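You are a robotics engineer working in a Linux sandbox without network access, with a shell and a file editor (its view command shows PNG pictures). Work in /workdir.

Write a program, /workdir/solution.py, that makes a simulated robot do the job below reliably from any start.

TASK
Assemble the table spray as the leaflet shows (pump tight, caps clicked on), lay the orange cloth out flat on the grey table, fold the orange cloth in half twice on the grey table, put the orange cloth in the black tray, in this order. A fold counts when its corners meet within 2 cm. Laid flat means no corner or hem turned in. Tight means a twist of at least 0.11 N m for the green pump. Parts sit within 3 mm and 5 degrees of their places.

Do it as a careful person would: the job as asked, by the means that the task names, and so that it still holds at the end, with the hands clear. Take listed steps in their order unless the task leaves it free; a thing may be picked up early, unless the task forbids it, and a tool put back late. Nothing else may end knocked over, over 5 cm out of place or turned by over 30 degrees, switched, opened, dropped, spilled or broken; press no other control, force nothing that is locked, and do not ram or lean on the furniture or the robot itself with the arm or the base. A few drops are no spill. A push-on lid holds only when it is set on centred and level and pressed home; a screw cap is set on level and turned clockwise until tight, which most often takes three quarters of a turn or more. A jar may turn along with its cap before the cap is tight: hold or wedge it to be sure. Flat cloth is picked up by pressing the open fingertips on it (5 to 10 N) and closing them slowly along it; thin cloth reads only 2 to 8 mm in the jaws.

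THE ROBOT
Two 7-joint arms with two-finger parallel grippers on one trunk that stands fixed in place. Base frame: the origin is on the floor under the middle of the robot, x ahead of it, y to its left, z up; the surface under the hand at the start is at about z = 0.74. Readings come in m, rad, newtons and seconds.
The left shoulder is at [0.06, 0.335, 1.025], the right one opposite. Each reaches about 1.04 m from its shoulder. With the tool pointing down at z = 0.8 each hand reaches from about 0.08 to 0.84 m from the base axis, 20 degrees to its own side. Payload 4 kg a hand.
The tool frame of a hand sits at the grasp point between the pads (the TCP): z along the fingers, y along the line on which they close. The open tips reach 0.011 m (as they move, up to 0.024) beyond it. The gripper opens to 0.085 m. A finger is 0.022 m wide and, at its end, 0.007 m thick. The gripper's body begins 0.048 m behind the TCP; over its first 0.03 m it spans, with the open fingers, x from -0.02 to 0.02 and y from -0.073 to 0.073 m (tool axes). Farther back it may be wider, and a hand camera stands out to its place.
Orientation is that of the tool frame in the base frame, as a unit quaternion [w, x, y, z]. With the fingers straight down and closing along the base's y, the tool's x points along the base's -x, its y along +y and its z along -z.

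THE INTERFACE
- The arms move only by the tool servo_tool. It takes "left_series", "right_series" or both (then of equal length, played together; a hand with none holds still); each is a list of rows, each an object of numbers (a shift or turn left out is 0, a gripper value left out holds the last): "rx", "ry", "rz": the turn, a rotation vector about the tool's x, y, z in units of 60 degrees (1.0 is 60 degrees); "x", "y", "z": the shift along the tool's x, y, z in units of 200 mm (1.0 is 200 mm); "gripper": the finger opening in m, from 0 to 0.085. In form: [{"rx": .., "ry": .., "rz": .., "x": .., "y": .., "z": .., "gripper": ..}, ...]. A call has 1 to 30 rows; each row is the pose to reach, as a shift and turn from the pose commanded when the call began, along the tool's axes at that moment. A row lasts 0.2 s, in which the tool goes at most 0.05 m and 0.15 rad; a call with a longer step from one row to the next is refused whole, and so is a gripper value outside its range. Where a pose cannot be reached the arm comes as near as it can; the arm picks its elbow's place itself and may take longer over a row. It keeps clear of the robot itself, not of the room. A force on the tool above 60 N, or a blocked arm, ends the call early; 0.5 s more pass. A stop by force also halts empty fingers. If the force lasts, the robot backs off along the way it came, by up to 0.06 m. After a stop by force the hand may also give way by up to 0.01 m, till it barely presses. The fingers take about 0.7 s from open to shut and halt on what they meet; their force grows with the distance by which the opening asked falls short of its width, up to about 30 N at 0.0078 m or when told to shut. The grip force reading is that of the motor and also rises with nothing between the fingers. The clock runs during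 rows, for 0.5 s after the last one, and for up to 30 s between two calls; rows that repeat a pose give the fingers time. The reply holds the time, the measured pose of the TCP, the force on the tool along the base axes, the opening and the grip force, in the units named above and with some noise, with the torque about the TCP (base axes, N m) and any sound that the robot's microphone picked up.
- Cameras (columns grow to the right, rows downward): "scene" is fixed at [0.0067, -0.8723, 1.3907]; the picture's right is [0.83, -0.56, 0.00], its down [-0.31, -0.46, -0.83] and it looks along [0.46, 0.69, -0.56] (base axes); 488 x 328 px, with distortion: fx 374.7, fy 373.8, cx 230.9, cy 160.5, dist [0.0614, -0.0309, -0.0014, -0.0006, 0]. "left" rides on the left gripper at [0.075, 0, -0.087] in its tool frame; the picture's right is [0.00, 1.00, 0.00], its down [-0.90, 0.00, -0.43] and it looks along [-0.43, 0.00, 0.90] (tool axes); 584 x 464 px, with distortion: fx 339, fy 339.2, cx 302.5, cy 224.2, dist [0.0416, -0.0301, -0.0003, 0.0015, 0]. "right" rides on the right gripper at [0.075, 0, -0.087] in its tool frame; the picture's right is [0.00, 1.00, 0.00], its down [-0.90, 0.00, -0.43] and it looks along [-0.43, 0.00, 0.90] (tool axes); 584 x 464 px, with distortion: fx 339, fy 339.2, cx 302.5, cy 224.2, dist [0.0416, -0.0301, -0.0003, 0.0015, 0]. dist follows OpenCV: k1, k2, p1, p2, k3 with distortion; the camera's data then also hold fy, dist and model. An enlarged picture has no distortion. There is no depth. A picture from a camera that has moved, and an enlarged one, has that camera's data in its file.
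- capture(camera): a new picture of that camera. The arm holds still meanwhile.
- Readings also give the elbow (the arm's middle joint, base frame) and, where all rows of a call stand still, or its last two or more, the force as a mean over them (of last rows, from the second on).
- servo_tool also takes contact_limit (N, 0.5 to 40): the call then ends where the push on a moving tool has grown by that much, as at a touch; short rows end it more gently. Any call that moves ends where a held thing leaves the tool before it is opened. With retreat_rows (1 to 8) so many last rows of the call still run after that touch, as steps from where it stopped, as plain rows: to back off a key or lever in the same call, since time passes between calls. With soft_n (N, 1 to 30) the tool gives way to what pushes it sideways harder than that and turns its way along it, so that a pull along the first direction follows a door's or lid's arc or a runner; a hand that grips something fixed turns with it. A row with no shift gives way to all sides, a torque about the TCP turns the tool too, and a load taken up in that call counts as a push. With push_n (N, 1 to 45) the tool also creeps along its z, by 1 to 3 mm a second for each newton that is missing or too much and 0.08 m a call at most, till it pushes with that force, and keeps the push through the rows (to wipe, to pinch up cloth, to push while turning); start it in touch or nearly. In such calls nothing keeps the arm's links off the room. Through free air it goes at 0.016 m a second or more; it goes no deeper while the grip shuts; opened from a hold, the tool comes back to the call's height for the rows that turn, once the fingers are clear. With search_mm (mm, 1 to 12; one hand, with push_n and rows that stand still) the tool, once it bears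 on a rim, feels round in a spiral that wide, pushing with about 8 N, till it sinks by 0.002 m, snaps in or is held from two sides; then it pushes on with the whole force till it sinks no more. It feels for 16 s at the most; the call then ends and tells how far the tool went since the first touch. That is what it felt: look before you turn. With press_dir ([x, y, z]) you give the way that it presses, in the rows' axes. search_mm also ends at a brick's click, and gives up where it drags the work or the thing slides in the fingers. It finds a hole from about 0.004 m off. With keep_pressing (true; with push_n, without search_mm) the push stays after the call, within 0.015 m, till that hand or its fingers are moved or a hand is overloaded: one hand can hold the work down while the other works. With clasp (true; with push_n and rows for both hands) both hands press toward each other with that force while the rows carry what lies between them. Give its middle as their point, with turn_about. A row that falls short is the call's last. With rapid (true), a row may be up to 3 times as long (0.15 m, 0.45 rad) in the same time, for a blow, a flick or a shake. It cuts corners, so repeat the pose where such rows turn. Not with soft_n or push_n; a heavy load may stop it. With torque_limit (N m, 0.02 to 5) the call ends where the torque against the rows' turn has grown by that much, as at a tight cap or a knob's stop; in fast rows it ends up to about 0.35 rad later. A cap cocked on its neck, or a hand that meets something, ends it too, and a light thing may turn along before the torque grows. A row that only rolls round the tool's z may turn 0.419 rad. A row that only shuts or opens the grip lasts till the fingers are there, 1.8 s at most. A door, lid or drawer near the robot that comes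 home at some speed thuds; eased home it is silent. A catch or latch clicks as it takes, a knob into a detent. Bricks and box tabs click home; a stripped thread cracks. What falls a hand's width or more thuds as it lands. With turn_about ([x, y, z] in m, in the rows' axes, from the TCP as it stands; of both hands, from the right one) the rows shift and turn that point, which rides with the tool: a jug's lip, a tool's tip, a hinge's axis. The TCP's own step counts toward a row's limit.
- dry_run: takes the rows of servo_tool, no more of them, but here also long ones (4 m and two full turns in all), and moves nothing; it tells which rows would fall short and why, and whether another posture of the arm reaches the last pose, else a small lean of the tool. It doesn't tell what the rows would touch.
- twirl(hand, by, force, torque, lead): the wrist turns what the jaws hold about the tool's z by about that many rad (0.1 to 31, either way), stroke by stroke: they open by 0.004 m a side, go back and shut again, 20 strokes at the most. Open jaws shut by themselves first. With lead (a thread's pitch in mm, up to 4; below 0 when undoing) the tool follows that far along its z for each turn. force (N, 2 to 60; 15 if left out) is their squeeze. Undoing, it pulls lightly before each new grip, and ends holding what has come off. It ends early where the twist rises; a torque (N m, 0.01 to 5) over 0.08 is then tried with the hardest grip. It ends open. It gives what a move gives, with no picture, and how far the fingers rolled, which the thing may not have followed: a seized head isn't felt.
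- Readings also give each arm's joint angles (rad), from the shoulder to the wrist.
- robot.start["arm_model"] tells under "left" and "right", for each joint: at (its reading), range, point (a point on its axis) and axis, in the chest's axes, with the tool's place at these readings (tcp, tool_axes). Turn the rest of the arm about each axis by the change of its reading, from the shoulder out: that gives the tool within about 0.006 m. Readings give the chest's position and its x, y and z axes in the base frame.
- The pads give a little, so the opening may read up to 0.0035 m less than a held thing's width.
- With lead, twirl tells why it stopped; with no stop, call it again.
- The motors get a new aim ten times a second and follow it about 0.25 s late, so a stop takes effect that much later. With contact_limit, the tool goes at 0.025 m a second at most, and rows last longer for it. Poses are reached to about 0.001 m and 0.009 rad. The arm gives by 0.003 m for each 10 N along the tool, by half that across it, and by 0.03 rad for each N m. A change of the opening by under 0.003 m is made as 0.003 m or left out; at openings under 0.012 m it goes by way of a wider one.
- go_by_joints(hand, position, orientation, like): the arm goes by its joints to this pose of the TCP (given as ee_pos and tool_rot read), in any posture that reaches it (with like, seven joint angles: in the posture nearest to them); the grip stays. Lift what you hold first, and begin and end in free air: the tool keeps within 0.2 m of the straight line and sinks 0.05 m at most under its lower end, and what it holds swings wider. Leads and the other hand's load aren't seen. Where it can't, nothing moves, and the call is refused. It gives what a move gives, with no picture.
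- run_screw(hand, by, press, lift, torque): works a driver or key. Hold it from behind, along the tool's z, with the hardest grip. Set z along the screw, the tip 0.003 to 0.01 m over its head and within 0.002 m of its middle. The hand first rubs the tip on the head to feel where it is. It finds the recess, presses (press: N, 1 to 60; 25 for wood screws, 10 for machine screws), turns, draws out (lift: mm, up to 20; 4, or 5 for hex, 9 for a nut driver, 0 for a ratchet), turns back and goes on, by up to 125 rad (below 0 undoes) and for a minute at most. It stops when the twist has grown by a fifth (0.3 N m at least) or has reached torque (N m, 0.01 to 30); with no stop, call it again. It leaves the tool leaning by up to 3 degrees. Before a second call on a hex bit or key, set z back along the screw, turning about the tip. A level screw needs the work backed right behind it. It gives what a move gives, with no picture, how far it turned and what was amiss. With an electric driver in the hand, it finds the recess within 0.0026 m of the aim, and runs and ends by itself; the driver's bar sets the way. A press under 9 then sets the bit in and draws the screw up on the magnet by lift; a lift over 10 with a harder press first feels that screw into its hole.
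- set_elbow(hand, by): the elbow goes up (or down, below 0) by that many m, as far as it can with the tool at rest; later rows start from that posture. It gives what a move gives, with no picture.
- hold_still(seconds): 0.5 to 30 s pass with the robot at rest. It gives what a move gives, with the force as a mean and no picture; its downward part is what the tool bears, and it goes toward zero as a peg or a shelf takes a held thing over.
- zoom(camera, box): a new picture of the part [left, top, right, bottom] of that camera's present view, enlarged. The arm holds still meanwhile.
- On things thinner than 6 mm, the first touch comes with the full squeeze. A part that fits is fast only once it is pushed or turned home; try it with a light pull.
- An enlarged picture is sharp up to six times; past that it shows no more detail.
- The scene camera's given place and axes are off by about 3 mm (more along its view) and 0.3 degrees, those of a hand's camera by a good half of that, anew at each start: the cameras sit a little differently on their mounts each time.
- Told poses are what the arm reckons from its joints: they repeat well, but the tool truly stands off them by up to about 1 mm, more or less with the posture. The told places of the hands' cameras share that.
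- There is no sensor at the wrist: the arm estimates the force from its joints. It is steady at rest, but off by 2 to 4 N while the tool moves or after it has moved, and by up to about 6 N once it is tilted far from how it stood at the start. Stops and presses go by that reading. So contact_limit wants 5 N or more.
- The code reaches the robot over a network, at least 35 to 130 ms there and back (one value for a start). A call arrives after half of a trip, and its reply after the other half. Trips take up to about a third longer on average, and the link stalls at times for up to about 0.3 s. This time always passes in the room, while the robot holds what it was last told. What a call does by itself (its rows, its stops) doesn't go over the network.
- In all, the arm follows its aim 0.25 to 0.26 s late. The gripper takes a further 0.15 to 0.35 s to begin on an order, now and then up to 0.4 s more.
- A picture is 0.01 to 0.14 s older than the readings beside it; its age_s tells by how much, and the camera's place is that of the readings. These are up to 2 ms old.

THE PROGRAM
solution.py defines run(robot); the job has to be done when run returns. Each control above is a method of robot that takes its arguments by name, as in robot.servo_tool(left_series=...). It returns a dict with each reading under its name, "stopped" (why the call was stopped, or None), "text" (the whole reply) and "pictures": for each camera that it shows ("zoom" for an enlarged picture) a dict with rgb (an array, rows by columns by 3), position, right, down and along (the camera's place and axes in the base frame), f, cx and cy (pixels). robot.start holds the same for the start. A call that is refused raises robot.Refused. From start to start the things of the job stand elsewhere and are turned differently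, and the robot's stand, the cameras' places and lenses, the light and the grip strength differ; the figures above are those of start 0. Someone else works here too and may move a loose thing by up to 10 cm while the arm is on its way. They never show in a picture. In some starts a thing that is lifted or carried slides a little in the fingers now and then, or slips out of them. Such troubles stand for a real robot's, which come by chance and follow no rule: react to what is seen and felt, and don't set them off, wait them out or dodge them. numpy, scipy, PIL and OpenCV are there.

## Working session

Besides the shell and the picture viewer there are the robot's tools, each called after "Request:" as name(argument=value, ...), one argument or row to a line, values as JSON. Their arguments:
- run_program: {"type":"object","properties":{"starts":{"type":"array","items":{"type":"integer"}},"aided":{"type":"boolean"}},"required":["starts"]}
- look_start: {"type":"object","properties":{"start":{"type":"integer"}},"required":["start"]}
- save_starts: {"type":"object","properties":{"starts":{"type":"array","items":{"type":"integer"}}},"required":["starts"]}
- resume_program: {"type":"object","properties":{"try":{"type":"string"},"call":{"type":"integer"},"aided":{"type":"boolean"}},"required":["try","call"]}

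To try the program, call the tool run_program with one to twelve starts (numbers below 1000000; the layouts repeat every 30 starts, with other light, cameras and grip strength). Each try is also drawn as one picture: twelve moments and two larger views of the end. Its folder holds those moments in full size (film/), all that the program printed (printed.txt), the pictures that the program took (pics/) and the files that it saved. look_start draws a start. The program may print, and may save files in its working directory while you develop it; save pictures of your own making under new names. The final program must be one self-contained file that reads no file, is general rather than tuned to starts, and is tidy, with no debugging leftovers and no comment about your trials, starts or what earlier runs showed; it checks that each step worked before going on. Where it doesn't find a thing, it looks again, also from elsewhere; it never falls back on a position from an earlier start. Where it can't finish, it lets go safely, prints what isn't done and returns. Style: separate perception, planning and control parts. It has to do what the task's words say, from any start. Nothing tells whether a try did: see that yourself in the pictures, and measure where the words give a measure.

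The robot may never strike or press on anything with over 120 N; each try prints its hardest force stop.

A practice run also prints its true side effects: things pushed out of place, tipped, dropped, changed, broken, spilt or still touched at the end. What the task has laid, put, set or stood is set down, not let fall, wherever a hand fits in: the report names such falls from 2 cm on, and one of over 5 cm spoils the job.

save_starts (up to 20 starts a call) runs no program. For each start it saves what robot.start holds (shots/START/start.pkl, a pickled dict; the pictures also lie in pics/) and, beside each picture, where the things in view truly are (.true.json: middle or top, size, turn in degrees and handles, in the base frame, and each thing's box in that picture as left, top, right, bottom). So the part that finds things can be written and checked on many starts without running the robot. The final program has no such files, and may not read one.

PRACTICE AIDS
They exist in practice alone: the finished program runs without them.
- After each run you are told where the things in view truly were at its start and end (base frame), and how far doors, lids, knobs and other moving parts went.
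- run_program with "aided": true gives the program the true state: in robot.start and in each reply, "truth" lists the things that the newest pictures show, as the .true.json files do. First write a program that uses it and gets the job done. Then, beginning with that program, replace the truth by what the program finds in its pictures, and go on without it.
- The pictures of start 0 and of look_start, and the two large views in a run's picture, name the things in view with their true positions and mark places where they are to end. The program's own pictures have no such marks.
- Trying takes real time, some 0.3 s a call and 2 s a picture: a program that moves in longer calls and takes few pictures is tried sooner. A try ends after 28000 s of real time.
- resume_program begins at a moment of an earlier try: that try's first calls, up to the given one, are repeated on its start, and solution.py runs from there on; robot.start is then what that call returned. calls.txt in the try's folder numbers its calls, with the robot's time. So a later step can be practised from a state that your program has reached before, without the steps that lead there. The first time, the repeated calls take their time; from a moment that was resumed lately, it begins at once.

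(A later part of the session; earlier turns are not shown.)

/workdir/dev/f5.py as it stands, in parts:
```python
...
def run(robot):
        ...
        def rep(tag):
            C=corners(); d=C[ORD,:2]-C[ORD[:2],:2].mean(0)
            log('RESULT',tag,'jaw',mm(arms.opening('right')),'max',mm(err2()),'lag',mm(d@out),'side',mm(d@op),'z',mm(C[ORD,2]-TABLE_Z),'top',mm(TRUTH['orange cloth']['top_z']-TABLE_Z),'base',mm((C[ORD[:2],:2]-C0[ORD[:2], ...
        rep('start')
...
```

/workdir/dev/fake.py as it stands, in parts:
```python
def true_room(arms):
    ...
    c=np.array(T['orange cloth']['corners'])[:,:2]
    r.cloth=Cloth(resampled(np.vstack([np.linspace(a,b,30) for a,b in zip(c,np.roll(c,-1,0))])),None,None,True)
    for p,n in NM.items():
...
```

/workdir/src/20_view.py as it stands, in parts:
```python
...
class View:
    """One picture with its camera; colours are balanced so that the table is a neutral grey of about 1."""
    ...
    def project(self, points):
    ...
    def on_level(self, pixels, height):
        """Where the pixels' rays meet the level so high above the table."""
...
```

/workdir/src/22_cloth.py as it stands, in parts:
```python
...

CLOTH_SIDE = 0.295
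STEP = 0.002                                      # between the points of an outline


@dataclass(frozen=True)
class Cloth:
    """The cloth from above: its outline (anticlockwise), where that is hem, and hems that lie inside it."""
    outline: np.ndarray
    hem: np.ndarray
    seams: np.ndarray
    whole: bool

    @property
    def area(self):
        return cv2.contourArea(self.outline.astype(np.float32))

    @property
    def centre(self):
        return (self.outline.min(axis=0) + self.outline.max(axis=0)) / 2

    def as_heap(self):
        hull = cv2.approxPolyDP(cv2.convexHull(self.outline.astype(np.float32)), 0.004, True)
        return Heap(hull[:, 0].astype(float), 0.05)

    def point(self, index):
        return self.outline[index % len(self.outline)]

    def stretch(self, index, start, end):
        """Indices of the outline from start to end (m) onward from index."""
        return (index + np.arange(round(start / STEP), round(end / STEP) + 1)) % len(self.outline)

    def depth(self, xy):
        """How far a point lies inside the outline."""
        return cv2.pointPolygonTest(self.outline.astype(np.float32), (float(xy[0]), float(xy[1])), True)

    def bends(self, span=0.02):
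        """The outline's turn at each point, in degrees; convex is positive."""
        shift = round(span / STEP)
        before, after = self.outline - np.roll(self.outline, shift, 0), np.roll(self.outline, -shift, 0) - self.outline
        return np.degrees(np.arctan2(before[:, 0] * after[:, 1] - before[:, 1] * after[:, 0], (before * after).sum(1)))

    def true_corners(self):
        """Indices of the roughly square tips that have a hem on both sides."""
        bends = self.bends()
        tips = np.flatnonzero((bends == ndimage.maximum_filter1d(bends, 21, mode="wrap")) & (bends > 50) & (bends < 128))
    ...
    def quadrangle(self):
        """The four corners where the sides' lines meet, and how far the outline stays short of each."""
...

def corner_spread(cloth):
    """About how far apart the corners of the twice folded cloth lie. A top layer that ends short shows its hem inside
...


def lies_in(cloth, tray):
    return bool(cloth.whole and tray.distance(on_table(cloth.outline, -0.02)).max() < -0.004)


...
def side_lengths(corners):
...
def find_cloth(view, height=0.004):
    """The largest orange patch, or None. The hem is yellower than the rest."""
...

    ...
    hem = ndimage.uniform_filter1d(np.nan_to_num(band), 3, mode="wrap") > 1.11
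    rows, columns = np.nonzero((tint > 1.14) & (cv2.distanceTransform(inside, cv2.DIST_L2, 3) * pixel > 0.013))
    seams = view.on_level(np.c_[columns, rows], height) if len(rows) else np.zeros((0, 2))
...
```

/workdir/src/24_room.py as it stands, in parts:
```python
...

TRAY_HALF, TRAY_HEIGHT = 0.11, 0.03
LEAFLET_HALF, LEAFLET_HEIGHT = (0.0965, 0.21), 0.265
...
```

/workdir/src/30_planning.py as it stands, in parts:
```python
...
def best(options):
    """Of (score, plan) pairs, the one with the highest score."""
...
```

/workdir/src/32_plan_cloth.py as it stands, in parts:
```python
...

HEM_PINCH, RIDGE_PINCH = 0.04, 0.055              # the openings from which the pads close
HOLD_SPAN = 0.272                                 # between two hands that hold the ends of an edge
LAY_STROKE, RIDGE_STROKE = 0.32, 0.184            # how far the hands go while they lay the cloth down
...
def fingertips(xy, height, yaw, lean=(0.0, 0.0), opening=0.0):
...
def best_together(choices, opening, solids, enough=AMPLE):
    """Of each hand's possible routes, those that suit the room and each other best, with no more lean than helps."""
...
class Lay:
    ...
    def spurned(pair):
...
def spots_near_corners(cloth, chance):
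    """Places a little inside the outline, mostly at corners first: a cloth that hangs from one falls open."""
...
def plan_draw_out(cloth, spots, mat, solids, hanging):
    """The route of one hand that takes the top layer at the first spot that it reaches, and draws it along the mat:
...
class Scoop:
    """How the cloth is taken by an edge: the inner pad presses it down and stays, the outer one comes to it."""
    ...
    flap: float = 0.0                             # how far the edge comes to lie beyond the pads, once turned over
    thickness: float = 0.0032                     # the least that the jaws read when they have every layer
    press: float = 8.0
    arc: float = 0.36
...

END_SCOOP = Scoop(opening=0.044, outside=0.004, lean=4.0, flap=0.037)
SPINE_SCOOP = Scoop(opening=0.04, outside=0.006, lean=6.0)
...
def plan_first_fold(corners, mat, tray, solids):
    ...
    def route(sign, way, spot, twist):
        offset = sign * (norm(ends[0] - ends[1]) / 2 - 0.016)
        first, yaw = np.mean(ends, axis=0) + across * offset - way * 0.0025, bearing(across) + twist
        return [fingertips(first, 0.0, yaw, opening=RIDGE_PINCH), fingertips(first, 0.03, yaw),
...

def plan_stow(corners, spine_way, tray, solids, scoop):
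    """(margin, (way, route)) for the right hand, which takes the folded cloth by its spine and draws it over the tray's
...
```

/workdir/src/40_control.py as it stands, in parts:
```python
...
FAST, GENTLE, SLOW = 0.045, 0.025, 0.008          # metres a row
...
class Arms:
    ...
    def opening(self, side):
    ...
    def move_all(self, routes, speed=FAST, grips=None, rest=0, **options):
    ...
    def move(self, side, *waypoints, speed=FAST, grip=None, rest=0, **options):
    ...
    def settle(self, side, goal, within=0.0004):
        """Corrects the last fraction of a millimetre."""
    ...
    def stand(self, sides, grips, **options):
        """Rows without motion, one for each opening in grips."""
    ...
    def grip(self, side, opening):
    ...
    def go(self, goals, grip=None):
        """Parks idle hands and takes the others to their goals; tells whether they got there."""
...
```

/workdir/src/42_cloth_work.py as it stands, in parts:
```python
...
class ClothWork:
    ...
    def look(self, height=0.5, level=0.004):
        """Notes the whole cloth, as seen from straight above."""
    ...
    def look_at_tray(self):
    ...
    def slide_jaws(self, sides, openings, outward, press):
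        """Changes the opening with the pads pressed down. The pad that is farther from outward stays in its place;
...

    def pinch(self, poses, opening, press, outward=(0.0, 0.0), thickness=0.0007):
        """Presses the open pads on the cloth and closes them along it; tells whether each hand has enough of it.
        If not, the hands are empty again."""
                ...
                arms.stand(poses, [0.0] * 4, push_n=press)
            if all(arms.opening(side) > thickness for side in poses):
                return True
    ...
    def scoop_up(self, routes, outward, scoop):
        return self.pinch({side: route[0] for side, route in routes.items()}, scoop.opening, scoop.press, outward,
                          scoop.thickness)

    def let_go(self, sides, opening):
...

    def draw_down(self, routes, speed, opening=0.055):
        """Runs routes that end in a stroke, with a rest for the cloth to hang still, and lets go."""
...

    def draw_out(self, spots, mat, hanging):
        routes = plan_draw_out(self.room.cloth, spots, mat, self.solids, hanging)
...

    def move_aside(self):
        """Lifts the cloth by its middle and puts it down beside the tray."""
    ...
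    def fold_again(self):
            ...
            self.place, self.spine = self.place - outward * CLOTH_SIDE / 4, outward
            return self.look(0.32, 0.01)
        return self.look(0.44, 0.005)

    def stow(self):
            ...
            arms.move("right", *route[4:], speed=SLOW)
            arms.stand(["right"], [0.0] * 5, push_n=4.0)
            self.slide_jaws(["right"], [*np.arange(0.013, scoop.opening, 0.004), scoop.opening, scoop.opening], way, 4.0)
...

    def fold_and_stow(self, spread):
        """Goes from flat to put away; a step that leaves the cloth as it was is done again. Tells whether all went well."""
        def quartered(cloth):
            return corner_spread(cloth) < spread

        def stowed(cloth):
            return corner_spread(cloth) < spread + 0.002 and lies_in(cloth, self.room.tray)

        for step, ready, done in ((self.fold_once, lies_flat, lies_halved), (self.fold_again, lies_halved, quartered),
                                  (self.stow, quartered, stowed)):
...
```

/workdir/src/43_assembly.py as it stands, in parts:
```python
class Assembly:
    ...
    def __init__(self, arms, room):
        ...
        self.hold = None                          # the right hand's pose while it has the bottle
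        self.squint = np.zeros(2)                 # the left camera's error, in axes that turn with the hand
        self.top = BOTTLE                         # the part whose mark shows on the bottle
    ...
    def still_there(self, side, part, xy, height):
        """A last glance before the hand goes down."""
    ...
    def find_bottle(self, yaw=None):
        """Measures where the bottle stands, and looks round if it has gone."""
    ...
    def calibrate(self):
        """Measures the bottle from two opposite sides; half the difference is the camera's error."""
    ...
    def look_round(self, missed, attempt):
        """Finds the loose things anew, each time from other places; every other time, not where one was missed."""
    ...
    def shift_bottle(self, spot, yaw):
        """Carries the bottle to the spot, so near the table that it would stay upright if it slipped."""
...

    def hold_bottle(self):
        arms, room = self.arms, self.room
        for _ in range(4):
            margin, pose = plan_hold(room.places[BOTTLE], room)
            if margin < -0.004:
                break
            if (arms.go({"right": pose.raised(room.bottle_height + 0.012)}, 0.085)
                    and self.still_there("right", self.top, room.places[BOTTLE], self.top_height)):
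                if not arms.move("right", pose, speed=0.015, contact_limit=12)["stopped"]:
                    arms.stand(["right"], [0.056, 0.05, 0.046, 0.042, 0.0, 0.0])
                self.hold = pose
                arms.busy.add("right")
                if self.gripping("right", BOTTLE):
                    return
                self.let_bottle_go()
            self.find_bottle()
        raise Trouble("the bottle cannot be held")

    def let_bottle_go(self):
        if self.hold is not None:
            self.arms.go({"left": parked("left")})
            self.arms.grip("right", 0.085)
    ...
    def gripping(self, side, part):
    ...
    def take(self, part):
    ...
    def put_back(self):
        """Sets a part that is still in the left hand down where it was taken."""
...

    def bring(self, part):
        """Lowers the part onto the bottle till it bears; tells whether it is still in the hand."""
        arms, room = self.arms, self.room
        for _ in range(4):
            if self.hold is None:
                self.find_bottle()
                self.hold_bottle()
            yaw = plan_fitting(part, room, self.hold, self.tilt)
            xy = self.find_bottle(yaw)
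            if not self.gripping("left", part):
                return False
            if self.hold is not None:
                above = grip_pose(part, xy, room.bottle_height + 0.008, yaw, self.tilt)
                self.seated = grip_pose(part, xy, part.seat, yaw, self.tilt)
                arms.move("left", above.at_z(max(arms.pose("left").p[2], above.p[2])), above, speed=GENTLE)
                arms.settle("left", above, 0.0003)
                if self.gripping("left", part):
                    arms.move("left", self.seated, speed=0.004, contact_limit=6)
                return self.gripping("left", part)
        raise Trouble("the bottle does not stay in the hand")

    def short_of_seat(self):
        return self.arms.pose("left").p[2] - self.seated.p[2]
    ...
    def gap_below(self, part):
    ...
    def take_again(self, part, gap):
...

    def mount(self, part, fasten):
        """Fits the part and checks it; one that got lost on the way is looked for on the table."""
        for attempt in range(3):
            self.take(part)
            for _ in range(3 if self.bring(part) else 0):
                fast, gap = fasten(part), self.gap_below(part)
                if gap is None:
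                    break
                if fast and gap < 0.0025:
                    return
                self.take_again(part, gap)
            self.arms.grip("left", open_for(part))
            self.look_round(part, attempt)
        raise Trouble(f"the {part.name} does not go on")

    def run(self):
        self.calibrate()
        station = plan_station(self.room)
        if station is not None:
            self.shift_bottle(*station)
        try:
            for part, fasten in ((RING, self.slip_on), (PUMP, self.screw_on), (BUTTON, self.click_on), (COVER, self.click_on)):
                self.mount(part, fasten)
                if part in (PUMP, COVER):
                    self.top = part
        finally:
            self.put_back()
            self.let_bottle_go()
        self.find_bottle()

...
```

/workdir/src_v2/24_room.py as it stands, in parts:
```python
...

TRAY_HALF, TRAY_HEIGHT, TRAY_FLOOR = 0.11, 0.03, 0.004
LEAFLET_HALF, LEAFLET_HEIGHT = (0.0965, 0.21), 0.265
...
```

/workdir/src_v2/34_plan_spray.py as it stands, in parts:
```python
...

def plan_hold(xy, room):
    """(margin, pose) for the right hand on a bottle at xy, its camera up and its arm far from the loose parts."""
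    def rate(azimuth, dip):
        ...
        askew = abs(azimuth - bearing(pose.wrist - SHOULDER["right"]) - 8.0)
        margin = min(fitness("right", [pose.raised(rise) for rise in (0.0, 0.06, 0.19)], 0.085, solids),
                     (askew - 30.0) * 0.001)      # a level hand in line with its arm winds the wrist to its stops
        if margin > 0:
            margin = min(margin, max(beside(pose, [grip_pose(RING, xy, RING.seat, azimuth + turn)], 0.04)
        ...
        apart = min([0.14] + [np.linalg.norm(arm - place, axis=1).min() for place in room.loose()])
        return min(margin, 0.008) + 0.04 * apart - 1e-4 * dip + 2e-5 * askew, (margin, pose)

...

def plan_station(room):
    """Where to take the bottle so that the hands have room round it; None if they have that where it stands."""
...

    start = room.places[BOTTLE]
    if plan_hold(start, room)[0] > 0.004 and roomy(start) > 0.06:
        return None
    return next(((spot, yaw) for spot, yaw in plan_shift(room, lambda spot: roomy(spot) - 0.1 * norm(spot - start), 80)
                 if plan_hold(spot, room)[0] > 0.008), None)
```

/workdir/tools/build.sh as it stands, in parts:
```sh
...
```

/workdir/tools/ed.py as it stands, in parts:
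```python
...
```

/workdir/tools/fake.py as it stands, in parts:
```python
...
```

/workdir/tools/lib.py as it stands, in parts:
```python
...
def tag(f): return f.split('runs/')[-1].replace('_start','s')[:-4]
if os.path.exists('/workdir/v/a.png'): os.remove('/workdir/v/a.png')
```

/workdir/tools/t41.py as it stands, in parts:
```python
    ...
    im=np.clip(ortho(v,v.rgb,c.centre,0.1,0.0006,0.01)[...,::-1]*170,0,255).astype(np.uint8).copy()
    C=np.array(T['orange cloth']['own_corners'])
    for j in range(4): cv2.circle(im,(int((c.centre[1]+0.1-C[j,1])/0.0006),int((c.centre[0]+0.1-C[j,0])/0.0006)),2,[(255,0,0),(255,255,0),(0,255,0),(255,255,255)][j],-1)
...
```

```bash
cd /workdir && python3 - <<'E'
import sys; sys.path.insert(0,'tools')
from ed import *
f='src/22_cloth.py'
sub(f,'''CLOTH_SIDE = 0.295
''','''CLOTH_SIDE, HEM_WIDTH = 0.295, 0.0075
''')
sub(f,'''its outline (anticlockwise), where that is hem, and hems that lie inside it."""
    outline: np.ndarray
    hem: np.ndarray
    seams: np.ndarray
''','''its outline (anticlockwise), where that is hem, every place that shows hem,
    and those of them that lie well inside the outline."""
    outline: np.ndarray
    hem: np.ndarray
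    bands: np.ndarray
    seams: np.ndarray
''')
cut(f,'    rows, columns = np.nonzero((tint > 1.14)',None,'''    depth = cv2.distanceTransform(inside, cv2.DIST_L2, 3) * pixel

    def hems_beyond(least):
        rows, columns = np.nonzero((tint > 1.14) & (depth > least))
        places = view.on_level(np.c_[columns, rows], height) if len(rows) else np.zeros((0, 2))
        return np.unique(np.round(places / STEP), axis=0) * STEP

    return Cloth(outline, hem, hems_beyond(0.002), hems_beyond(0.013), not (hidden & inside).any())

''')
cut(f,'def corner_spread','def lies_in','''@dataclass(frozen=True)
class Stack:
    """The twice folded cloth: the corner of its outline where the layers end, the two sides that start there, and
    how far along each of them the top layer begins."""
    corner: np.ndarray
    sides: np.ndarray
    short: np.ndarray

    @property
    def ways(self):
        return self.sides / np.linalg.norm(self.sides, axis=1, keepdims=True)

    @property
    def top_corner(self):
        return self.corner + self.short @ self.ways

    @property
    def spread(self):
        """About how far apart the corners lie. A hidden layer that ends short leaves the stack longer than half the cloth."""
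        return norm(np.maximum(self.short, 2 * np.linalg.norm(self.sides, axis=1) - 0.298))


def as_stack(cloth):
    """None if the cloth does not lie twice folded. The innermost hem is the top layer's."""
    corners, gaps = cloth.quadrangle()
    lengths = side_lengths(corners)
    if not (cloth.whole and 0.25 < cloth.hem.mean() < 0.8 and 0.135 < lengths.min() and lengths.max() < 0.17):
        return None
    free = int(np.argmax(np.linalg.norm(corners - cloth.outline[~cloth.hem].mean(axis=0), axis=1)))
    sides, short = corners[[free - 1, free - 3]] - corners[free], []
    for side, other in (sides, sides[::-1]):
        deep, along = np.array([unit(side), unit(other)]) @ (cloth.bands - corners[free]).T
        deep = deep[(along > np.maximum(deep, 0.025)) & (along < 0.06)]
        if len(deep) < 10:
            return None
        short.append(max(np.percentile(deep, 93) - HEM_WIDTH, 0.0))
    return Stack(corners[free], sides, np.array(short)) if gaps[free] < 0.008 else None


''')
sub('dev/fake.py',"None,None,True)","None,None,None,True)")
E
cat > tools/t44.py <<'E'
exec(open('/workdir/tools/lib.py').read())
import json
mm=lambda a: np.round(np.array(a)*1000).astype(int).tolist()
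E=[]
for d in sys.argv[1:]:
    try: R=[json.loads(l) for l in open(d+'/data.jsonl')]
    except Exception: continue
    for r in R:
        if r['tag'] not in('seenf2','seenst'): continue
        f=d+'/%03d_zoom.pkl'%r['n']
        if not os.path.exists(f): continue
        pic,T,grey=pickle.load(open(f,'rb')); v=View(pic,grey)
        c=find_cloth(v,0.01 if r['tag']=='seenf2' else 0.012)
        C=np.array(r['C']); e=max(norm((a-b)[:2]) for a in C for b in C)
        if c is None or c.area>0.032: continue
        s=as_stack(c); nm=tag(f)[:-5]+r['tag'][4:]
        if s is None: print(nm,'None',mm(e),'hem %.2f'%c.hem.mean(),mm(side_lengths(c.quadrangle()[0])),mm(c.quadrangle()[1])); continue
        P=(C[np.argsort(C[:,2]),:2]-s.corner)@s.ways.T
        err=s.short-P[3]; E.append(err)
        if norm(err)>0.005 or e>0.03: print(nm,'short',mm(s.short),'true',mm(P),'est',mm(s.spread),mm(e))
E=np.array(E).ravel()*1000; print(len(E)//2,np.percentile(E,[10,25,50,75,90]))
E
python3 tools/t44.py runs/034* runs/054* 2>&1 | sed 's/, /,/g'
```

```text
034s101/245f2 short [2,2] true [[-3,21],[1,2],[2,19],[5,7]] est 12 19
034s101/363f2 None 30 hem 0.52 [156,172,149,145] [1,12,10,6]
034s101/454f2 short [5,36] true [[4,16],[3,15],[-1,2],[2,12]] est 36 15
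034s107/266f2 short [2,4] true [[0,14],[5,14],[1,1],[8,3]] est 4 14
034s107/463st short [13,9] true [[7,1],[5,13],[0,4],[16,14]] est 16 19
034s110/477f2 short [13,4] true [[13,7],[4,6],[16,4],[2,1]] est 14 14
034s110/491st short [11,7] true [[14,3],[4,3],[14,9],[2,2]] est 13 14
034s115/509f2 short [14,20] true [[2,17],[12,9],[5,2],[1,22]] est 26 21
034s115/523st None 22 hem 0.52 [150,160,145,148] [2,8,2,1]
034s118/378f2 short [14,44] true [[13,6],[2,3],[22,5],[2,2]] est 47 20
034s118/392st short [16,8] true [[11,2],[0,1],[18,7],[0,5]] est 17 19
034s93/366f2 short [12,12] true [[13,17],[8,1],[0,23],[19,15]] est 25 23
034s93/380st short [11,15] true [[15,-3],[6,1],[2,18],[18,14]] est 19 25
034s93/528f2 short [12,2] true [[-1,12],[12,12],[1,0],[18,3]] est 13 21
034s94/309f2 short [8,16] true [[8,13],[-2,15],[1,3],[6,22]] est 18 19
034s94/324st short [14,24] true [[9,3],[-2,14],[2,2],[7,26]] est 28 24
034s95/229f2 short [43,44] true [[-2,3],[13,1],[13,10],[1,-1]] est 61 17
034s95/243st short [12,19] true [[18,1],[2,4],[15,19],[2,8]] est 23 19
034s95/346f2 short [12,44] true [[14,1],[-1,4],[3,-3],[16,17]] est 45 24
034s95/360st None 31 hem 0.53 [154,153,152,150] [1,11,4,6]
034s95/475f2 short [4,15] true [[1,2],[11,-3],[8,12],[2,2]] est 16 16
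034s95/489st None 29 hem 0.53 [154,159,146,153] [0,10,3,3]
034s96/337f2 short [33,15] true [[23,11],[20,3],[7,2],[26,20]] est 37 25
034s99/245st None 21 hem 0.37 [148,158,148,147] [0,10,5,6]
034s99/627f2 short [25,24] true [[14,-1],[-2,6],[5,-2],[43,12]] est 35 46
054s121/210st None 39 hem 0.48 [150,163,149,151] [0,10,7,1]
054s122/426f2 short [43,46] true [[-4,-3],[1,-4],[-2,70],[-4,58]] est 63 74
054s122/496f2 short [40,46] true [[4,3],[3,-3],[5,61],[0,51]] est 61 64
054s127/216f2 None 22 hem 0.53 [153,160,149,149] [6,10,1,1]
054s127/551f2 None 21 hem 0.53 [146,162,153,146] [0,11,2,2]
054s128/336st None 15 hem 0.52 [154,156,151,149] [3,9,2,4]
054s128/479f2 None 26 hem 0.53 [152,161,150,144] [2,11,2,1]
054s130/221st None 24 hem 0.32 [147,155,157,143] [0,1,9,6]
054s133/236f2 short [10,12] true [[2,12],[11,12],[6,15],[-1,4]] est 19 14
054s133/254st short [3,15] true [[3,11],[14,9],[1,21],[-1,7]] est 20 18
054s133/360f2 short [42,46] true [[8,1],[1,-1],[11,68],[1,55]] est 62 70
054s133/483f2 short [15,20] true [[1,7],[9,10],[12,21],[0,5]] est 25 19
054s134/240f2 short [39,45] true [[3,0],[2,-3],[9,70],[2,53]] est 59 73
054s134/535st short [1,9] true [[3,15],[-2,14],[0,10],[0,-2]] est 24 17
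054s135/281f2 short [8,17] true [[3,-4],[1,1],[0,19],[7,-2]] est 19 23
054s135/299st short [23,29] true [[6,-3],[4,13],[9,10],[4,30]] est 37 33
054s135/387f2 short [7,14] true [[0,7],[-1,7],[0,-1],[11,9]] est 16 15
054s135/405st short [6,13] true [[4,2],[3,3],[8,-2],[10,9]] est 14 11
054s135/596f2 short [14,0] true [[-3,2],[-2,-3],[13,81],[-8,58]] est 14 86
68 [-4.3963 -2.5245 -0.3919  3.0788 14.415 ]
```

```bash
cd /workdir && cat > tools/t45.py <<'E'
exec(open('/workdir/tools/lib.py').read())
ims=[];labs=[]
for a in sys.argv[1:]:
    run,rest=a.split('s',1); st,n=rest.split('/'); f=f'/workdir/runs/{run}_start{st}/{int(n):03d}_zoom.pkl'
    pic,T,grey=pickle.load(open(f,'rb')); v=View(pic,grey); C=np.array(T['orange cloth']['own_corners']); c=C[:,:2].mean(0)
    cl=find_cloth(v,0.01); c=c+unit(cl.centre-c)*0.028
    im=np.clip(ortho(v,v.rgb,c,0.05,0.0004,0.01)[...,::-1]*150,0,255).astype(np.uint8).copy()
    px=lambda p:(int((c[1]+0.05-p[1])/0.0004),int((c[0]+0.05-p[0])/0.0004))
    for k,p in enumerate(C[np.argsort(C[:,2])]):
        q=v.on_level(v.project(p),0.01)[0]; cv2.circle(im,px(q),2,(255,255,255),-1); cv2.putText(im,str(k+1),px(q),0,0.4,(0,0,0),1)
    s=as_stack(cl)
    if s is not None: cv2.circle(im,px(s.top_corner),4,(255,0,0),1); cv2.circle(im,px(s.corner),4,(0,255,0),1)
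    ims.append(im); labs.append(a)
sheet(ims,'/workdir/v/a.png',5,1.0,labs)
E
python3 tools/t45.py 034s101/454 034s110/477 034s118/378 034s95/229 034s95/346 034s95/475 054s133/236 054s133/483 054s135/281 054s135/387 054s127/216 054s128/336 054s130/221 054s134/535 034s93/528
```

```text
(no output)
```

View /workdir/v/a.png

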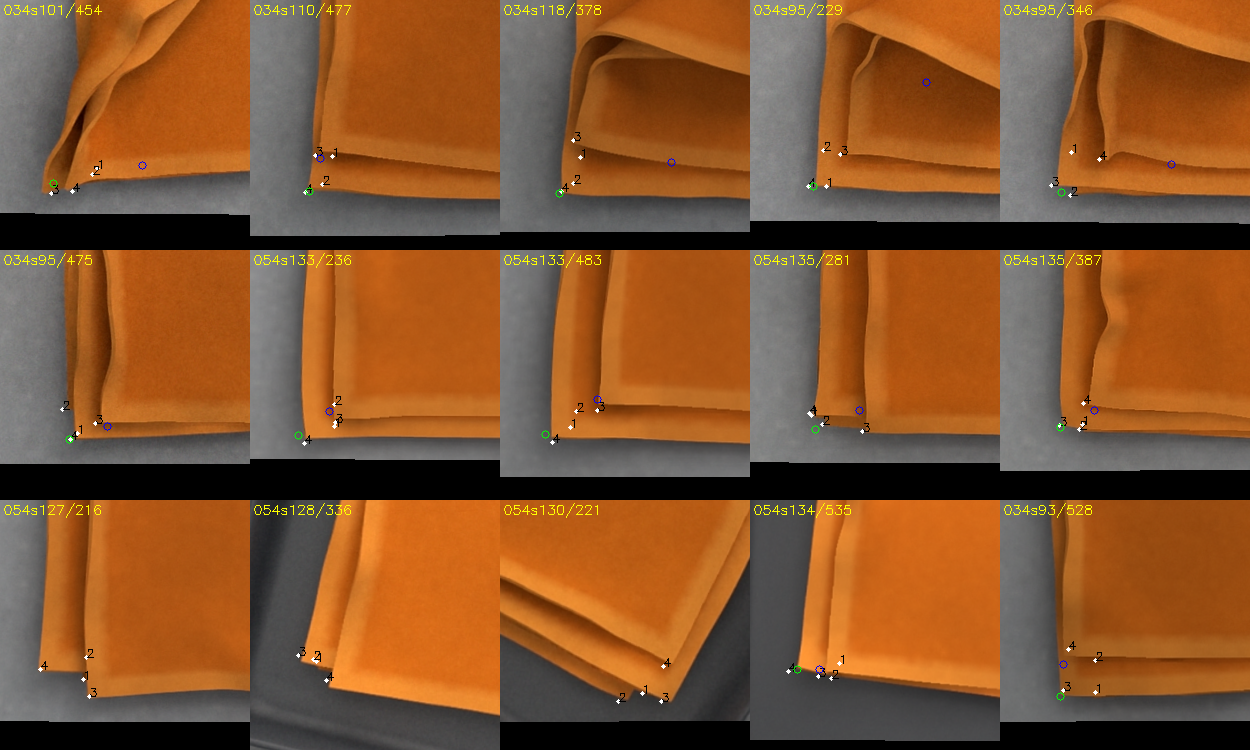

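```bash
cd /workdir && python3 - <<'E'
import sys; sys.path.insert(0,'tools')
from ed import *
f='src/22_cloth.py'
cut(f,'def as_stack','def lies_in','''def as_stack(cloth):
    """None if the cloth does not lie twice folded. The innermost hem is the top layer's."""
    corners, gaps = cloth.quadrangle()
    lengths = side_lengths(corners)
    if not (cloth.whole and 0.25 < cloth.hem.mean() < 0.8 and 0.135 < lengths.min() and lengths.max() < 0.17):
        return None
    free = int(np.argmax(np.linalg.norm(corners - cloth.outline[~cloth.hem].mean(axis=0), axis=1)))
    sides = corners[[free - 1, free - 3]] - corners[free]
    inside, short = (cloth.bands - corners[free]) @ np.array([unit(side) for side in sides]).T, np.full(2, 0.02)
    for _ in range(3):
        beyond = inside - short
        depths = [inside[(beyond[:, 1 - k] > 0.011) & (beyond[:, 1 - k] < 0.035) & (inside[:, k] < 0.06), k] for k in (0, 1)]
        if min(map(len, depths)) < 10:
            return None
        short = np.array([np.percentile(depth, 92) - HEM_WIDTH for depth in depths])
    return Stack(corners[free], sides, short) if gaps[free] < 0.015 else None


''')
sub('tools/t44.py',"err=s.short-P[3]; E.append(err)","err=min((s.short-p for p in P[2:]),key=norm); E.append(err)")
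sub('tools/t44.py',"norm(err)>0.005","norm(err-0.001)>0.004")
E
python3 tools/t44.py runs/054* runs/059* runs/06* 2>&1 | sed 's/, /,/g'
```

```text
054s120/309st short [3,10] true [[1,8],[-1,15],[2,2],[4,13]] est 10 13
054s120/485f2 short [6,6] true [[-2,14],[3,11],[5,0],[9,8]] est 8 16
054s120/502st short [9,8] true [[3,3],[-1,6],[7,1],[11,10]] est 13 13
054s121/210st short [3,34] true [[8,-1],[0,11],[-1,16],[2,38]] est 34 39
054s121/468f2 short [6,10] true [[1,10],[8,11],[-1,-1],[7,13]] est 12 16
054s121/486st short [5,11] true [[1,6],[9,1],[-1,1],[4,14]] est 13 14
054s122/426f2 short [37,52] true [[-4,-3],[1,-4],[-2,70],[-4,58]] est 64 74
054s122/496f2 short [46,48] true [[4,3],[3,-3],[5,61],[0,51]] est 67 64
054s127/216f2 short [3,16] true [[6,16],[16,18],[2,21],[12,2]] est 24 22
054s127/551f2 short [-1,17] true [[3,17],[1,19],[10,3],[0,22]] est 26 21
054s128/319f2 short [0,2] true [[0,14],[2,9],[6,-1],[5,3]] est 11 15
054s130/221st short [8,22] true [[10,5],[17,-2],[3,7],[11,21]] est 26 24
054s130/382st short [0,10] true [[4,-3],[2,-2],[5,0],[4,9]] est 10 13
054s133/236f2 short [9,12] true [[2,12],[11,12],[6,15],[-1,4]] est 19 14
054s133/254st short [3,16] true [[3,11],[14,9],[1,21],[-1,7]] est 20 18
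054s133/360f2 short [36,52] true [[8,1],[1,-1],[11,68],[1,55]] est 63 70
054s134/240f2 short [40,51] true [[3,0],[2,-3],[9,70],[2,53]] est 65 73
054s135/299st short [0,30] true [[6,-3],[4,13],[9,10],[4,30]] est 30 33
054s135/387f2 short [7,12] true [[0,7],[-1,7],[0,-1],[11,9]] est 14 15
054s135/405st short [6,12] true [[4,2],[3,3],[8,-2],[10,9]] est 13 11
054s135/596f2 short [41,51] true [[-3,2],[-2,-3],[13,81],[-8,58]] est 66 86
054s136/375f2 short [1,7] true [[4,13],[3,15],[9,-3],[6,8]] est 14 19
054s136/393st short [3,11] true [[4,18],[3,20],[8,3],[4,14]] est 20 19
061s60/041f2 None 9 hem 0.21 [145,99,159,106] [1,6,0,14]
40 [-4.656  -3.0027 -1.0502  0.766   2.6464]
```

```bash
cd /workdir && python3 - <<'E'
import sys; sys.path.insert(0,'tools')
from ed import *
f='src/22_cloth.py'
sub(f,'0.295, 0.0075','0.295, 0.006')
cut(f,'    @property\n    def spread','def as_stack','''    @property
    def hidden(self):
        """How far short a covered layer ends: that leaves the stack longer than half the cloth."""
        return 2 * np.linalg.norm(self.sides, axis=1) - 0.298

    @property
    def spread(self):
        """About how far apart the corners lie."""
        return norm(np.maximum(self.short, self.hidden))

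    @property
    def slip(self):
        """The shift that would bring the top corner amid the others."""
        return (np.clip(self.hidden / 2, 0.002, 0.008) - self.short) @ self.ways


''')
f='src/32_plan_cloth.py'
sub(f,'''HEM_PINCH, RIDGE_PINCH = 0.04, 0.055              # the openings from which the pads close
''','''HEM_PINCH, RIDGE_PINCH, TOP_PINCH = 0.04, 0.055, 0.03     # the openings from which the pads close
ANY_CLOTH, ONE_LAYER, ALL_LAYERS = (0.0007, 0.03), (0.0007, 0.0055), (0.0032, 0.03)     # what the shut jaws then read
''')
sub(f,'''    thickness: float = 0.0032                     # the least that the jaws read when they have every layer
''','')
sub(f,'END_SCOOP = Scoop(opening=0.044, outside=0.004, lean=4.0, flap=0.037)','END_SCOOP = Scoop(opening=0.044, outside=0.004, lean=6.5, flap=0.036)')
sub(f,'- way * 0.0025,','- way * 0.0035,')
sub(f,'def plan_stow(','''def plan_tug(stack, spine_way, floor, solids, aside):
    """(margin, routes): one hand pinches up the top layer near its corner, and shifts it over the others."""
    along = stack.ways[np.argmax(stack.ways @ spine_way)]
    spot = stack.top_corner + (0.03 + aside) @ stack.ways + 0.005 * along

    def route(yaw):
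        return [fingertips(spot, floor + 0.006, yaw, opening=TOP_PINCH), fingertips(spot, floor + 0.018, yaw),
                fingertips(spot + stack.slip, floor + 0.018, yaw), fingertips(spot + stack.slip, floor + 0.014, yaw)]

    for turns in ((90.0, -90.0), (0.0, 180.0)):
        routes = [route(bearing(along) + turn) for turn in turns]
        margin, chosen = best(best_together({side: routes}, TOP_PINCH, solids, 0.01) for side in SIDES[::-1])
        if margin > -0.002:
            break
    return margin, chosen


def plan_stow(''')
f='src/42_cloth_work.py'
sub(f,"outward=(0.0, 0.0), thickness=0.0007):","jaws=ANY_CLOTH, outward=(0.0, 0.0)):")
sub(f,"tells whether each hand has enough of it.","tells whether the jaws then read as they should.")
sub(f,"if all(arms.opening(side) > thickness for side in poses):","if all(jaws[0] < arms.opening(side) < jaws[1] for side in poses):")
sub(f,'''scoop.opening, scoop.press, outward,
                          scoop.thickness)''','''scoop.opening, scoop.press, ALL_LAYERS, outward)''')
sub(f,'''    def draw_down(''','''    def smooth_out(self, sides, opening, outward=(0.0, 0.0)):
        """Undoes a pinch: presses it down, slides the pads apart and leaves."""
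        self.arms.stand(sides, [0.0] * 5, push_n=3.5)
        self.slide_jaws(sides, [*np.arange(0.013, opening, 0.004), opening, opening], outward, 3.5)
        self.let_go(sides, opening)

    def draw_down(''')
cut(f,'    def draw_out','    def move_aside','''    def draw_out(self, spots, mat, hanging, opening=HEM_PINCH, jaws=ANY_CLOTH):
        routes = plan_draw_out(self.room.cloth, spots, mat, self.solids, hanging)
        held = self.pinch({side: route[0] for side, route in routes.items()}, opening, 5.0, jaws)
        if held:
            self.draw_down({side: route[1:] for side, route in routes.items()}, 0.02)
        return held

    def shake_out(self):
        """Lets the cloth hang from one layer, so that the others part from it."""
        for grasp in [(TOP_PINCH, ONE_LAYER)] * 2 + [(HEM_PINCH, ANY_CLOTH)] * 2:
            if self.draw_out(spots_near_corners(self.room.cloth, self.chance), self.mat, 0.32, *grasp):
                return
            self.look()

''')
sub(f,'''            return self.look(0.32, 0.01)
        return self.look(0.44, 0.005)
''','''            return self.neaten(0.0)
        return self.look(0.44, 0.005)

    def neaten(self, floor):
        """Tugs at the top layer till its corner lies amid the others: it has the longest way round the fold."""
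        cloth = self.look(0.32, floor + 0.01)
        for attempt in range(4):
            stack = as_stack(cloth)
            if stack is None or not 0.006 + 0.001 * attempt < norm(stack.slip) < 0.045:
                break
            margin, routes = plan_tug(stack, self.spine, floor, self.solids, self.chance.uniform(-0.002, 0.003, 2) * attempt)
            if margin < -0.004:
                break
            if self.pinch({side: route[0] for side, route in routes.items()}, TOP_PINCH, 4.0, ONE_LAYER):
                self.arms.move_all({side: route[1:] for side, route in routes.items()}, speed=0.005)
                self.smooth_out(routes, TOP_PINCH)
            cloth = self.look(0.32, floor + 0.01)
        return cloth
''')
cut(f,'            arms.stand(["right"], [0.0] * 5, push_n=4.0)','    def fold_and_stow','''            self.smooth_out(["right"], scoop.opening, way)
            self.look_at_tray()
            self.place, self.spine = self.room.tray.xy, way
            return self.neaten(TRAY_FLOOR)
        return self.neaten(0.0)

''')
sub(f,'''        def quartered(cloth):
            return corner_spread(cloth) < spread

        def stowed(cloth):
            return corner_spread(cloth) < spread + 0.002 and lies_in(cloth, self.room.tray)
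''','''        def quartered(cloth):
            stack = as_stack(cloth)
            return stack is not None and stack.spread < spread

        def stowed(cloth):
            return quartered(cloth) and lies_in(cloth, self.room.tray)
''')
sub('src/24_room.py','TRAY_HALF, TRAY_HEIGHT = 0.11, 0.03','TRAY_HALF, TRAY_HEIGHT, TRAY_FLOOR = 0.11, 0.03, 0.004')

f='src/34_plan_spray.py'
sub(f,'''def plan_hold(xy, room):
    """(margin, pose) for the right hand on a bottle at xy, its camera up and its arm far from the loose parts."""''','''def plan_hold(xy, room, failed=()):
    """(margin, pose) for the right hand on a bottle at xy, its camera up and its arm far from the loose parts.
    Holds like those that have failed are spurned."""''')
sub(f,'''0.085, solids),
                     (askew''','''0.085, solids),
                     0.3 * (pose.wrist[0] - 0.1),  # nearer to the trunk, the wrist is in the other arm's way
                     (askew''')
sub(f,'''        return min(margin, 0.008) + 0.04 * apart - 1e-4 * dip + 2e-5 * askew, (margin, pose)''','''        spurned = sum(norm(pose.wrist - other.wrist) < 0.1 for other in failed)
        return min(margin, 0.008) + 0.04 * apart - 1e-4 * dip + 2e-5 * askew - 0.009 * spurned, (margin, pose)''')
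sub(f,'def plan_station(room):','def plan_station(room, failed):')
sub(f,'''    start = room.places[BOTTLE]
    if plan_hold(start, room)[0] > 0.004 and roomy(start) > 0.06:
        return None
    return next(((spot, yaw) for spot, yaw in plan_shift(room, lambda spot: roomy(spot) - 0.1 * norm(spot - start), 80)
                 if plan_hold(spot, room)[0] > 0.008), None)''','''    def worth(xy):
        return roomy(xy) - 0.1 * norm(xy - start) - sum(0.02 for pose in failed if norm(pose.p[:2] - xy) < 0.08)

    start = room.places[BOTTLE]
    if plan_hold(start, room)[0] > 0.006 and worth(start) > 0.061:
        return None
    return next(((spot, yaw) for spot, yaw in plan_shift(room, worth, 80) if plan_hold(spot, room)[0] > 0.008), None)''')
f='src/43_assembly.py'
sub(f,'''        self.squint = np.zeros(2) ''','''        self.failed_holds = []
        self.squint = np.zeros(2) ''')
cut(f,'    def hold_bottle','    def let_bottle_go','''    def hold_bottle(self):
        """Tells whether the right hand has got hold of the bottle."""
        arms, room = self.arms, self.room
        for _ in range(3):
            xy = self.find_bottle()
            margin, pose = plan_hold(xy, room, self.failed_holds)
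            if margin < -0.004:
                break
            if (arms.go({"right": pose.raised(room.bottle_height + 0.012)}, 0.085)
                    and self.still_there("right", self.top, xy, self.top_height)):
                if not arms.move("right", pose, speed=0.015, contact_limit=12)["stopped"]:
                    arms.stand(["right"], [0.056, 0.05, 0.046, 0.042, 0.0, 0.0])
                self.hold = pose
                arms.busy.add("right")
                if self.gripping("right", BOTTLE):
                    return True
                self.let_bottle_go()
            self.failed_holds.append(pose)
        return False

''')
cut(f,'    def bring','    def short_of_seat','''    def bring(self, part):
        """Lowers the part onto the bottle till it bears; tells whether it got there in the hand."""
        arms, room = self.arms, self.room
        for _ in range(3):
            if self.hold is None and not self.hold_bottle():
                break
            hold, yaw = self.hold, plan_fitting(part, room, self.hold, self.tilt)
            xy = self.find_bottle(yaw)
            if not self.gripping("left", part):
                break
            if self.hold is not None:
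                above = grip_pose(part, xy, room.bottle_height + 0.008, yaw, self.tilt)
                self.seated = grip_pose(part, xy, part.seat, yaw, self.tilt)
                arms.move("left", above.at_z(max(arms.pose("left").p[2], above.p[2])), above, speed=GENTLE)
                arms.settle("left", above, 0.0003)
                if self.gripping("left", part):
                    arms.move("left", self.seated, speed=0.004, contact_limit=6)
                return self.gripping("left", part)
            self.failed_holds.append(hold)
        return False

''')
cut(f,'    def mount','        try:','''    def mount(self, part, fasten):
        """Fits the part and checks it; one that got lost on the way is looked for on the table."""
        for attempt in range(4):
            station = plan_station(self.room, self.failed_holds) if self.hold is None else None
            if station is not None:
                self.find_bottle()
                self.shift_bottle(*station)
            self.take(part)
            if self.bring(part):
                if self.fasten(part, fasten):
                    return
            else:
                self.put_back()
            self.arms.grip("left", open_for(part))
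            self.look_round(part, attempt)
        raise Trouble(f"the {part.name} does not go on")

    def fasten(self, part, means):
        """Tells whether the part has come to sit fast and fully down."""
        for _ in range(3):
            fast, gap = means(part), self.gap_below(part)
            if gap is None or fast and gap < 0.0025:
                return gap is not None
            self.take_again(part, gap)
        return False

    def run(self):
        self.calibrate()
''')
sub(f,'def mount(self, part, fasten):','def mount(self, part, means):')
sub(f,'self.fasten(part, fasten)','self.fasten(part, means)')
sub(f,'for part, fasten in','for part, means in')
sub(f,'self.mount(part, fasten)','self.mount(part, means)')
E
tools/build.sh; cat tools/t6.py | cut -c1-200; cat tools/t12.py | cut -c1-220; grep -l plan_station tools/*.py
```

```text
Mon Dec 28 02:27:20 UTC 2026
exec(open('/workdir/tools/lib.py').read())
from layouts import things
NM=dict(zip(PARTS,("white mister bottle","yellow neck ring","green pump","spray button","blue cover")))
def room_of(i):
    T=things(i)
    for f in glob.glob(f'runs/01[2-4]_start{i}/*.pkl')[:12]:
        for k,x in pickle.load(open(f,'rb'))[1].items():
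            if k!='orange cloth': T.setdefault(k,x)
    if any(n not in T for n in [*NM.values(),'cloth tray','grey table','orange cloth']): return None
    e=T['grey table']['top'][0]-0.35
    l=T.get('leaflet',dict(centre=[e+0.5,T['grey table']['top'][1]+0.05],yaw=-90)); t=T['cloth tray']
    r=Room(e,T["grey table"]["top"][1]+0.6,Block(np.array(l['centre'][:2]),l['yaw']+90,LEAFLET_HALF,0.265,0.57),Block(np.array(t['top'][:2]),t['yaw'],(0.11,0.11),0.03))
    c=np.array(T['orange cloth']['corners'])[:,:2]; c=c.mean(0)+(c-c.mean(0))*1.15
    r.cloth=Cloth(resampled(np.vstack([np.linspace(a,b,30) for a,b in zip(c,np.roll(c,-1,0))])),None,None,True)
    for p,n in NM.items(): r.note(p,np.array(T[n]['centre'][:2]))
    return r
if __name__=='__main__':
  for i in range(30):
    room=room_of(i)
    if room is None: print(i,'-'); continue
    import time; t=time.time(); st=plan_station(room); s=f"{i:2d} B{room.places[BOTTLE]} {st and st[0]} {time.time()-t:.1f}"
    if st: room.places[BOTTLE]=st[0]
    b=room.places[BOTTLE]
    m,pose=plan_hold(b,room)
    s+=f" hold {m*1000:+.0f} az{bearing(pose.lean):.0f} dip{90-norm(pose.lean):.0f}"
    for p in PARTS[1:]:
        a,c=plan_pick(p,room,pose),plan_pick(p,room,None)
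        s+=f" | {p.name[-4:]} {a[0]*1000:+.0f}/{a[2]:.0f} {c[0]*1000:+.0f}/{c[2]:.0f}"; del room.places[p]; 
        room.bottle_height=p.seat+p.height if p is not RING else 0.127
    print(s)
__name__='x'
exec(open('/workdir/tools/t6.py').read())
import time
for i in range(30):
    room=room_of(i)
    if room is None: print(i,'-'); continue
    S=room.fixtures(); t=time.time(); mat=plan_mat(room.edge,S); c=mat.centre; S[1]=replace(S[1],hollow=True)
    sq=np.array([(x, y) for x in np.linspace(-1, 1, 7) for y in np.linspace(-1, 1, 7)]) * CLOTH_SIDE / 2
    s=f"{i:2d} e{room.edge:.2f} c{np.round(c,2)} room {[round(1000*float(x.distance(on_table(c+sq,0.005)).min())) for x in room.fixtures()]} top {1000*(c[0]-0.1475-room.edge):.0f}"
    m,r=plan_first_fold(rectangle(c,0.295,0.295),mat,room.tray,S); way=unit((r["left"][-1].p-r["left"][-4].p)[:2]); c2=(r['left'][-1].p[:2]+r['right'][-1].p[:2])/2-way*0.055
    s+=f" || {way[0]} {c2[0]-c[0]:+.2f} f1 {m*1000:+.0f}"
    m,(o,r)=plan_second_fold(rectangle(c2,0.147,0.295),S,END_SCOOP); s+=f" f2 {m*1000:+.0f} {list(r)[0][0]} {[round(norm(x[-1].lean)) for x in r.values()]}"
    m,(w,r)=plan_stow(rectangle(c2+LEFTWARD*0.074,0.147,0.147),-LEFTWARD,room.tray,S,SPINE_SCOOP); s+=f" st {m*1000:+.0f} {bearing(w):.0f} to {bearing(r[3].p-r[2].p):.0f}/{norm(r[3].p-r[2].p):.2f}"
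    print(s,'%.1f'%(time.time()-t))
tools/t6.py
```

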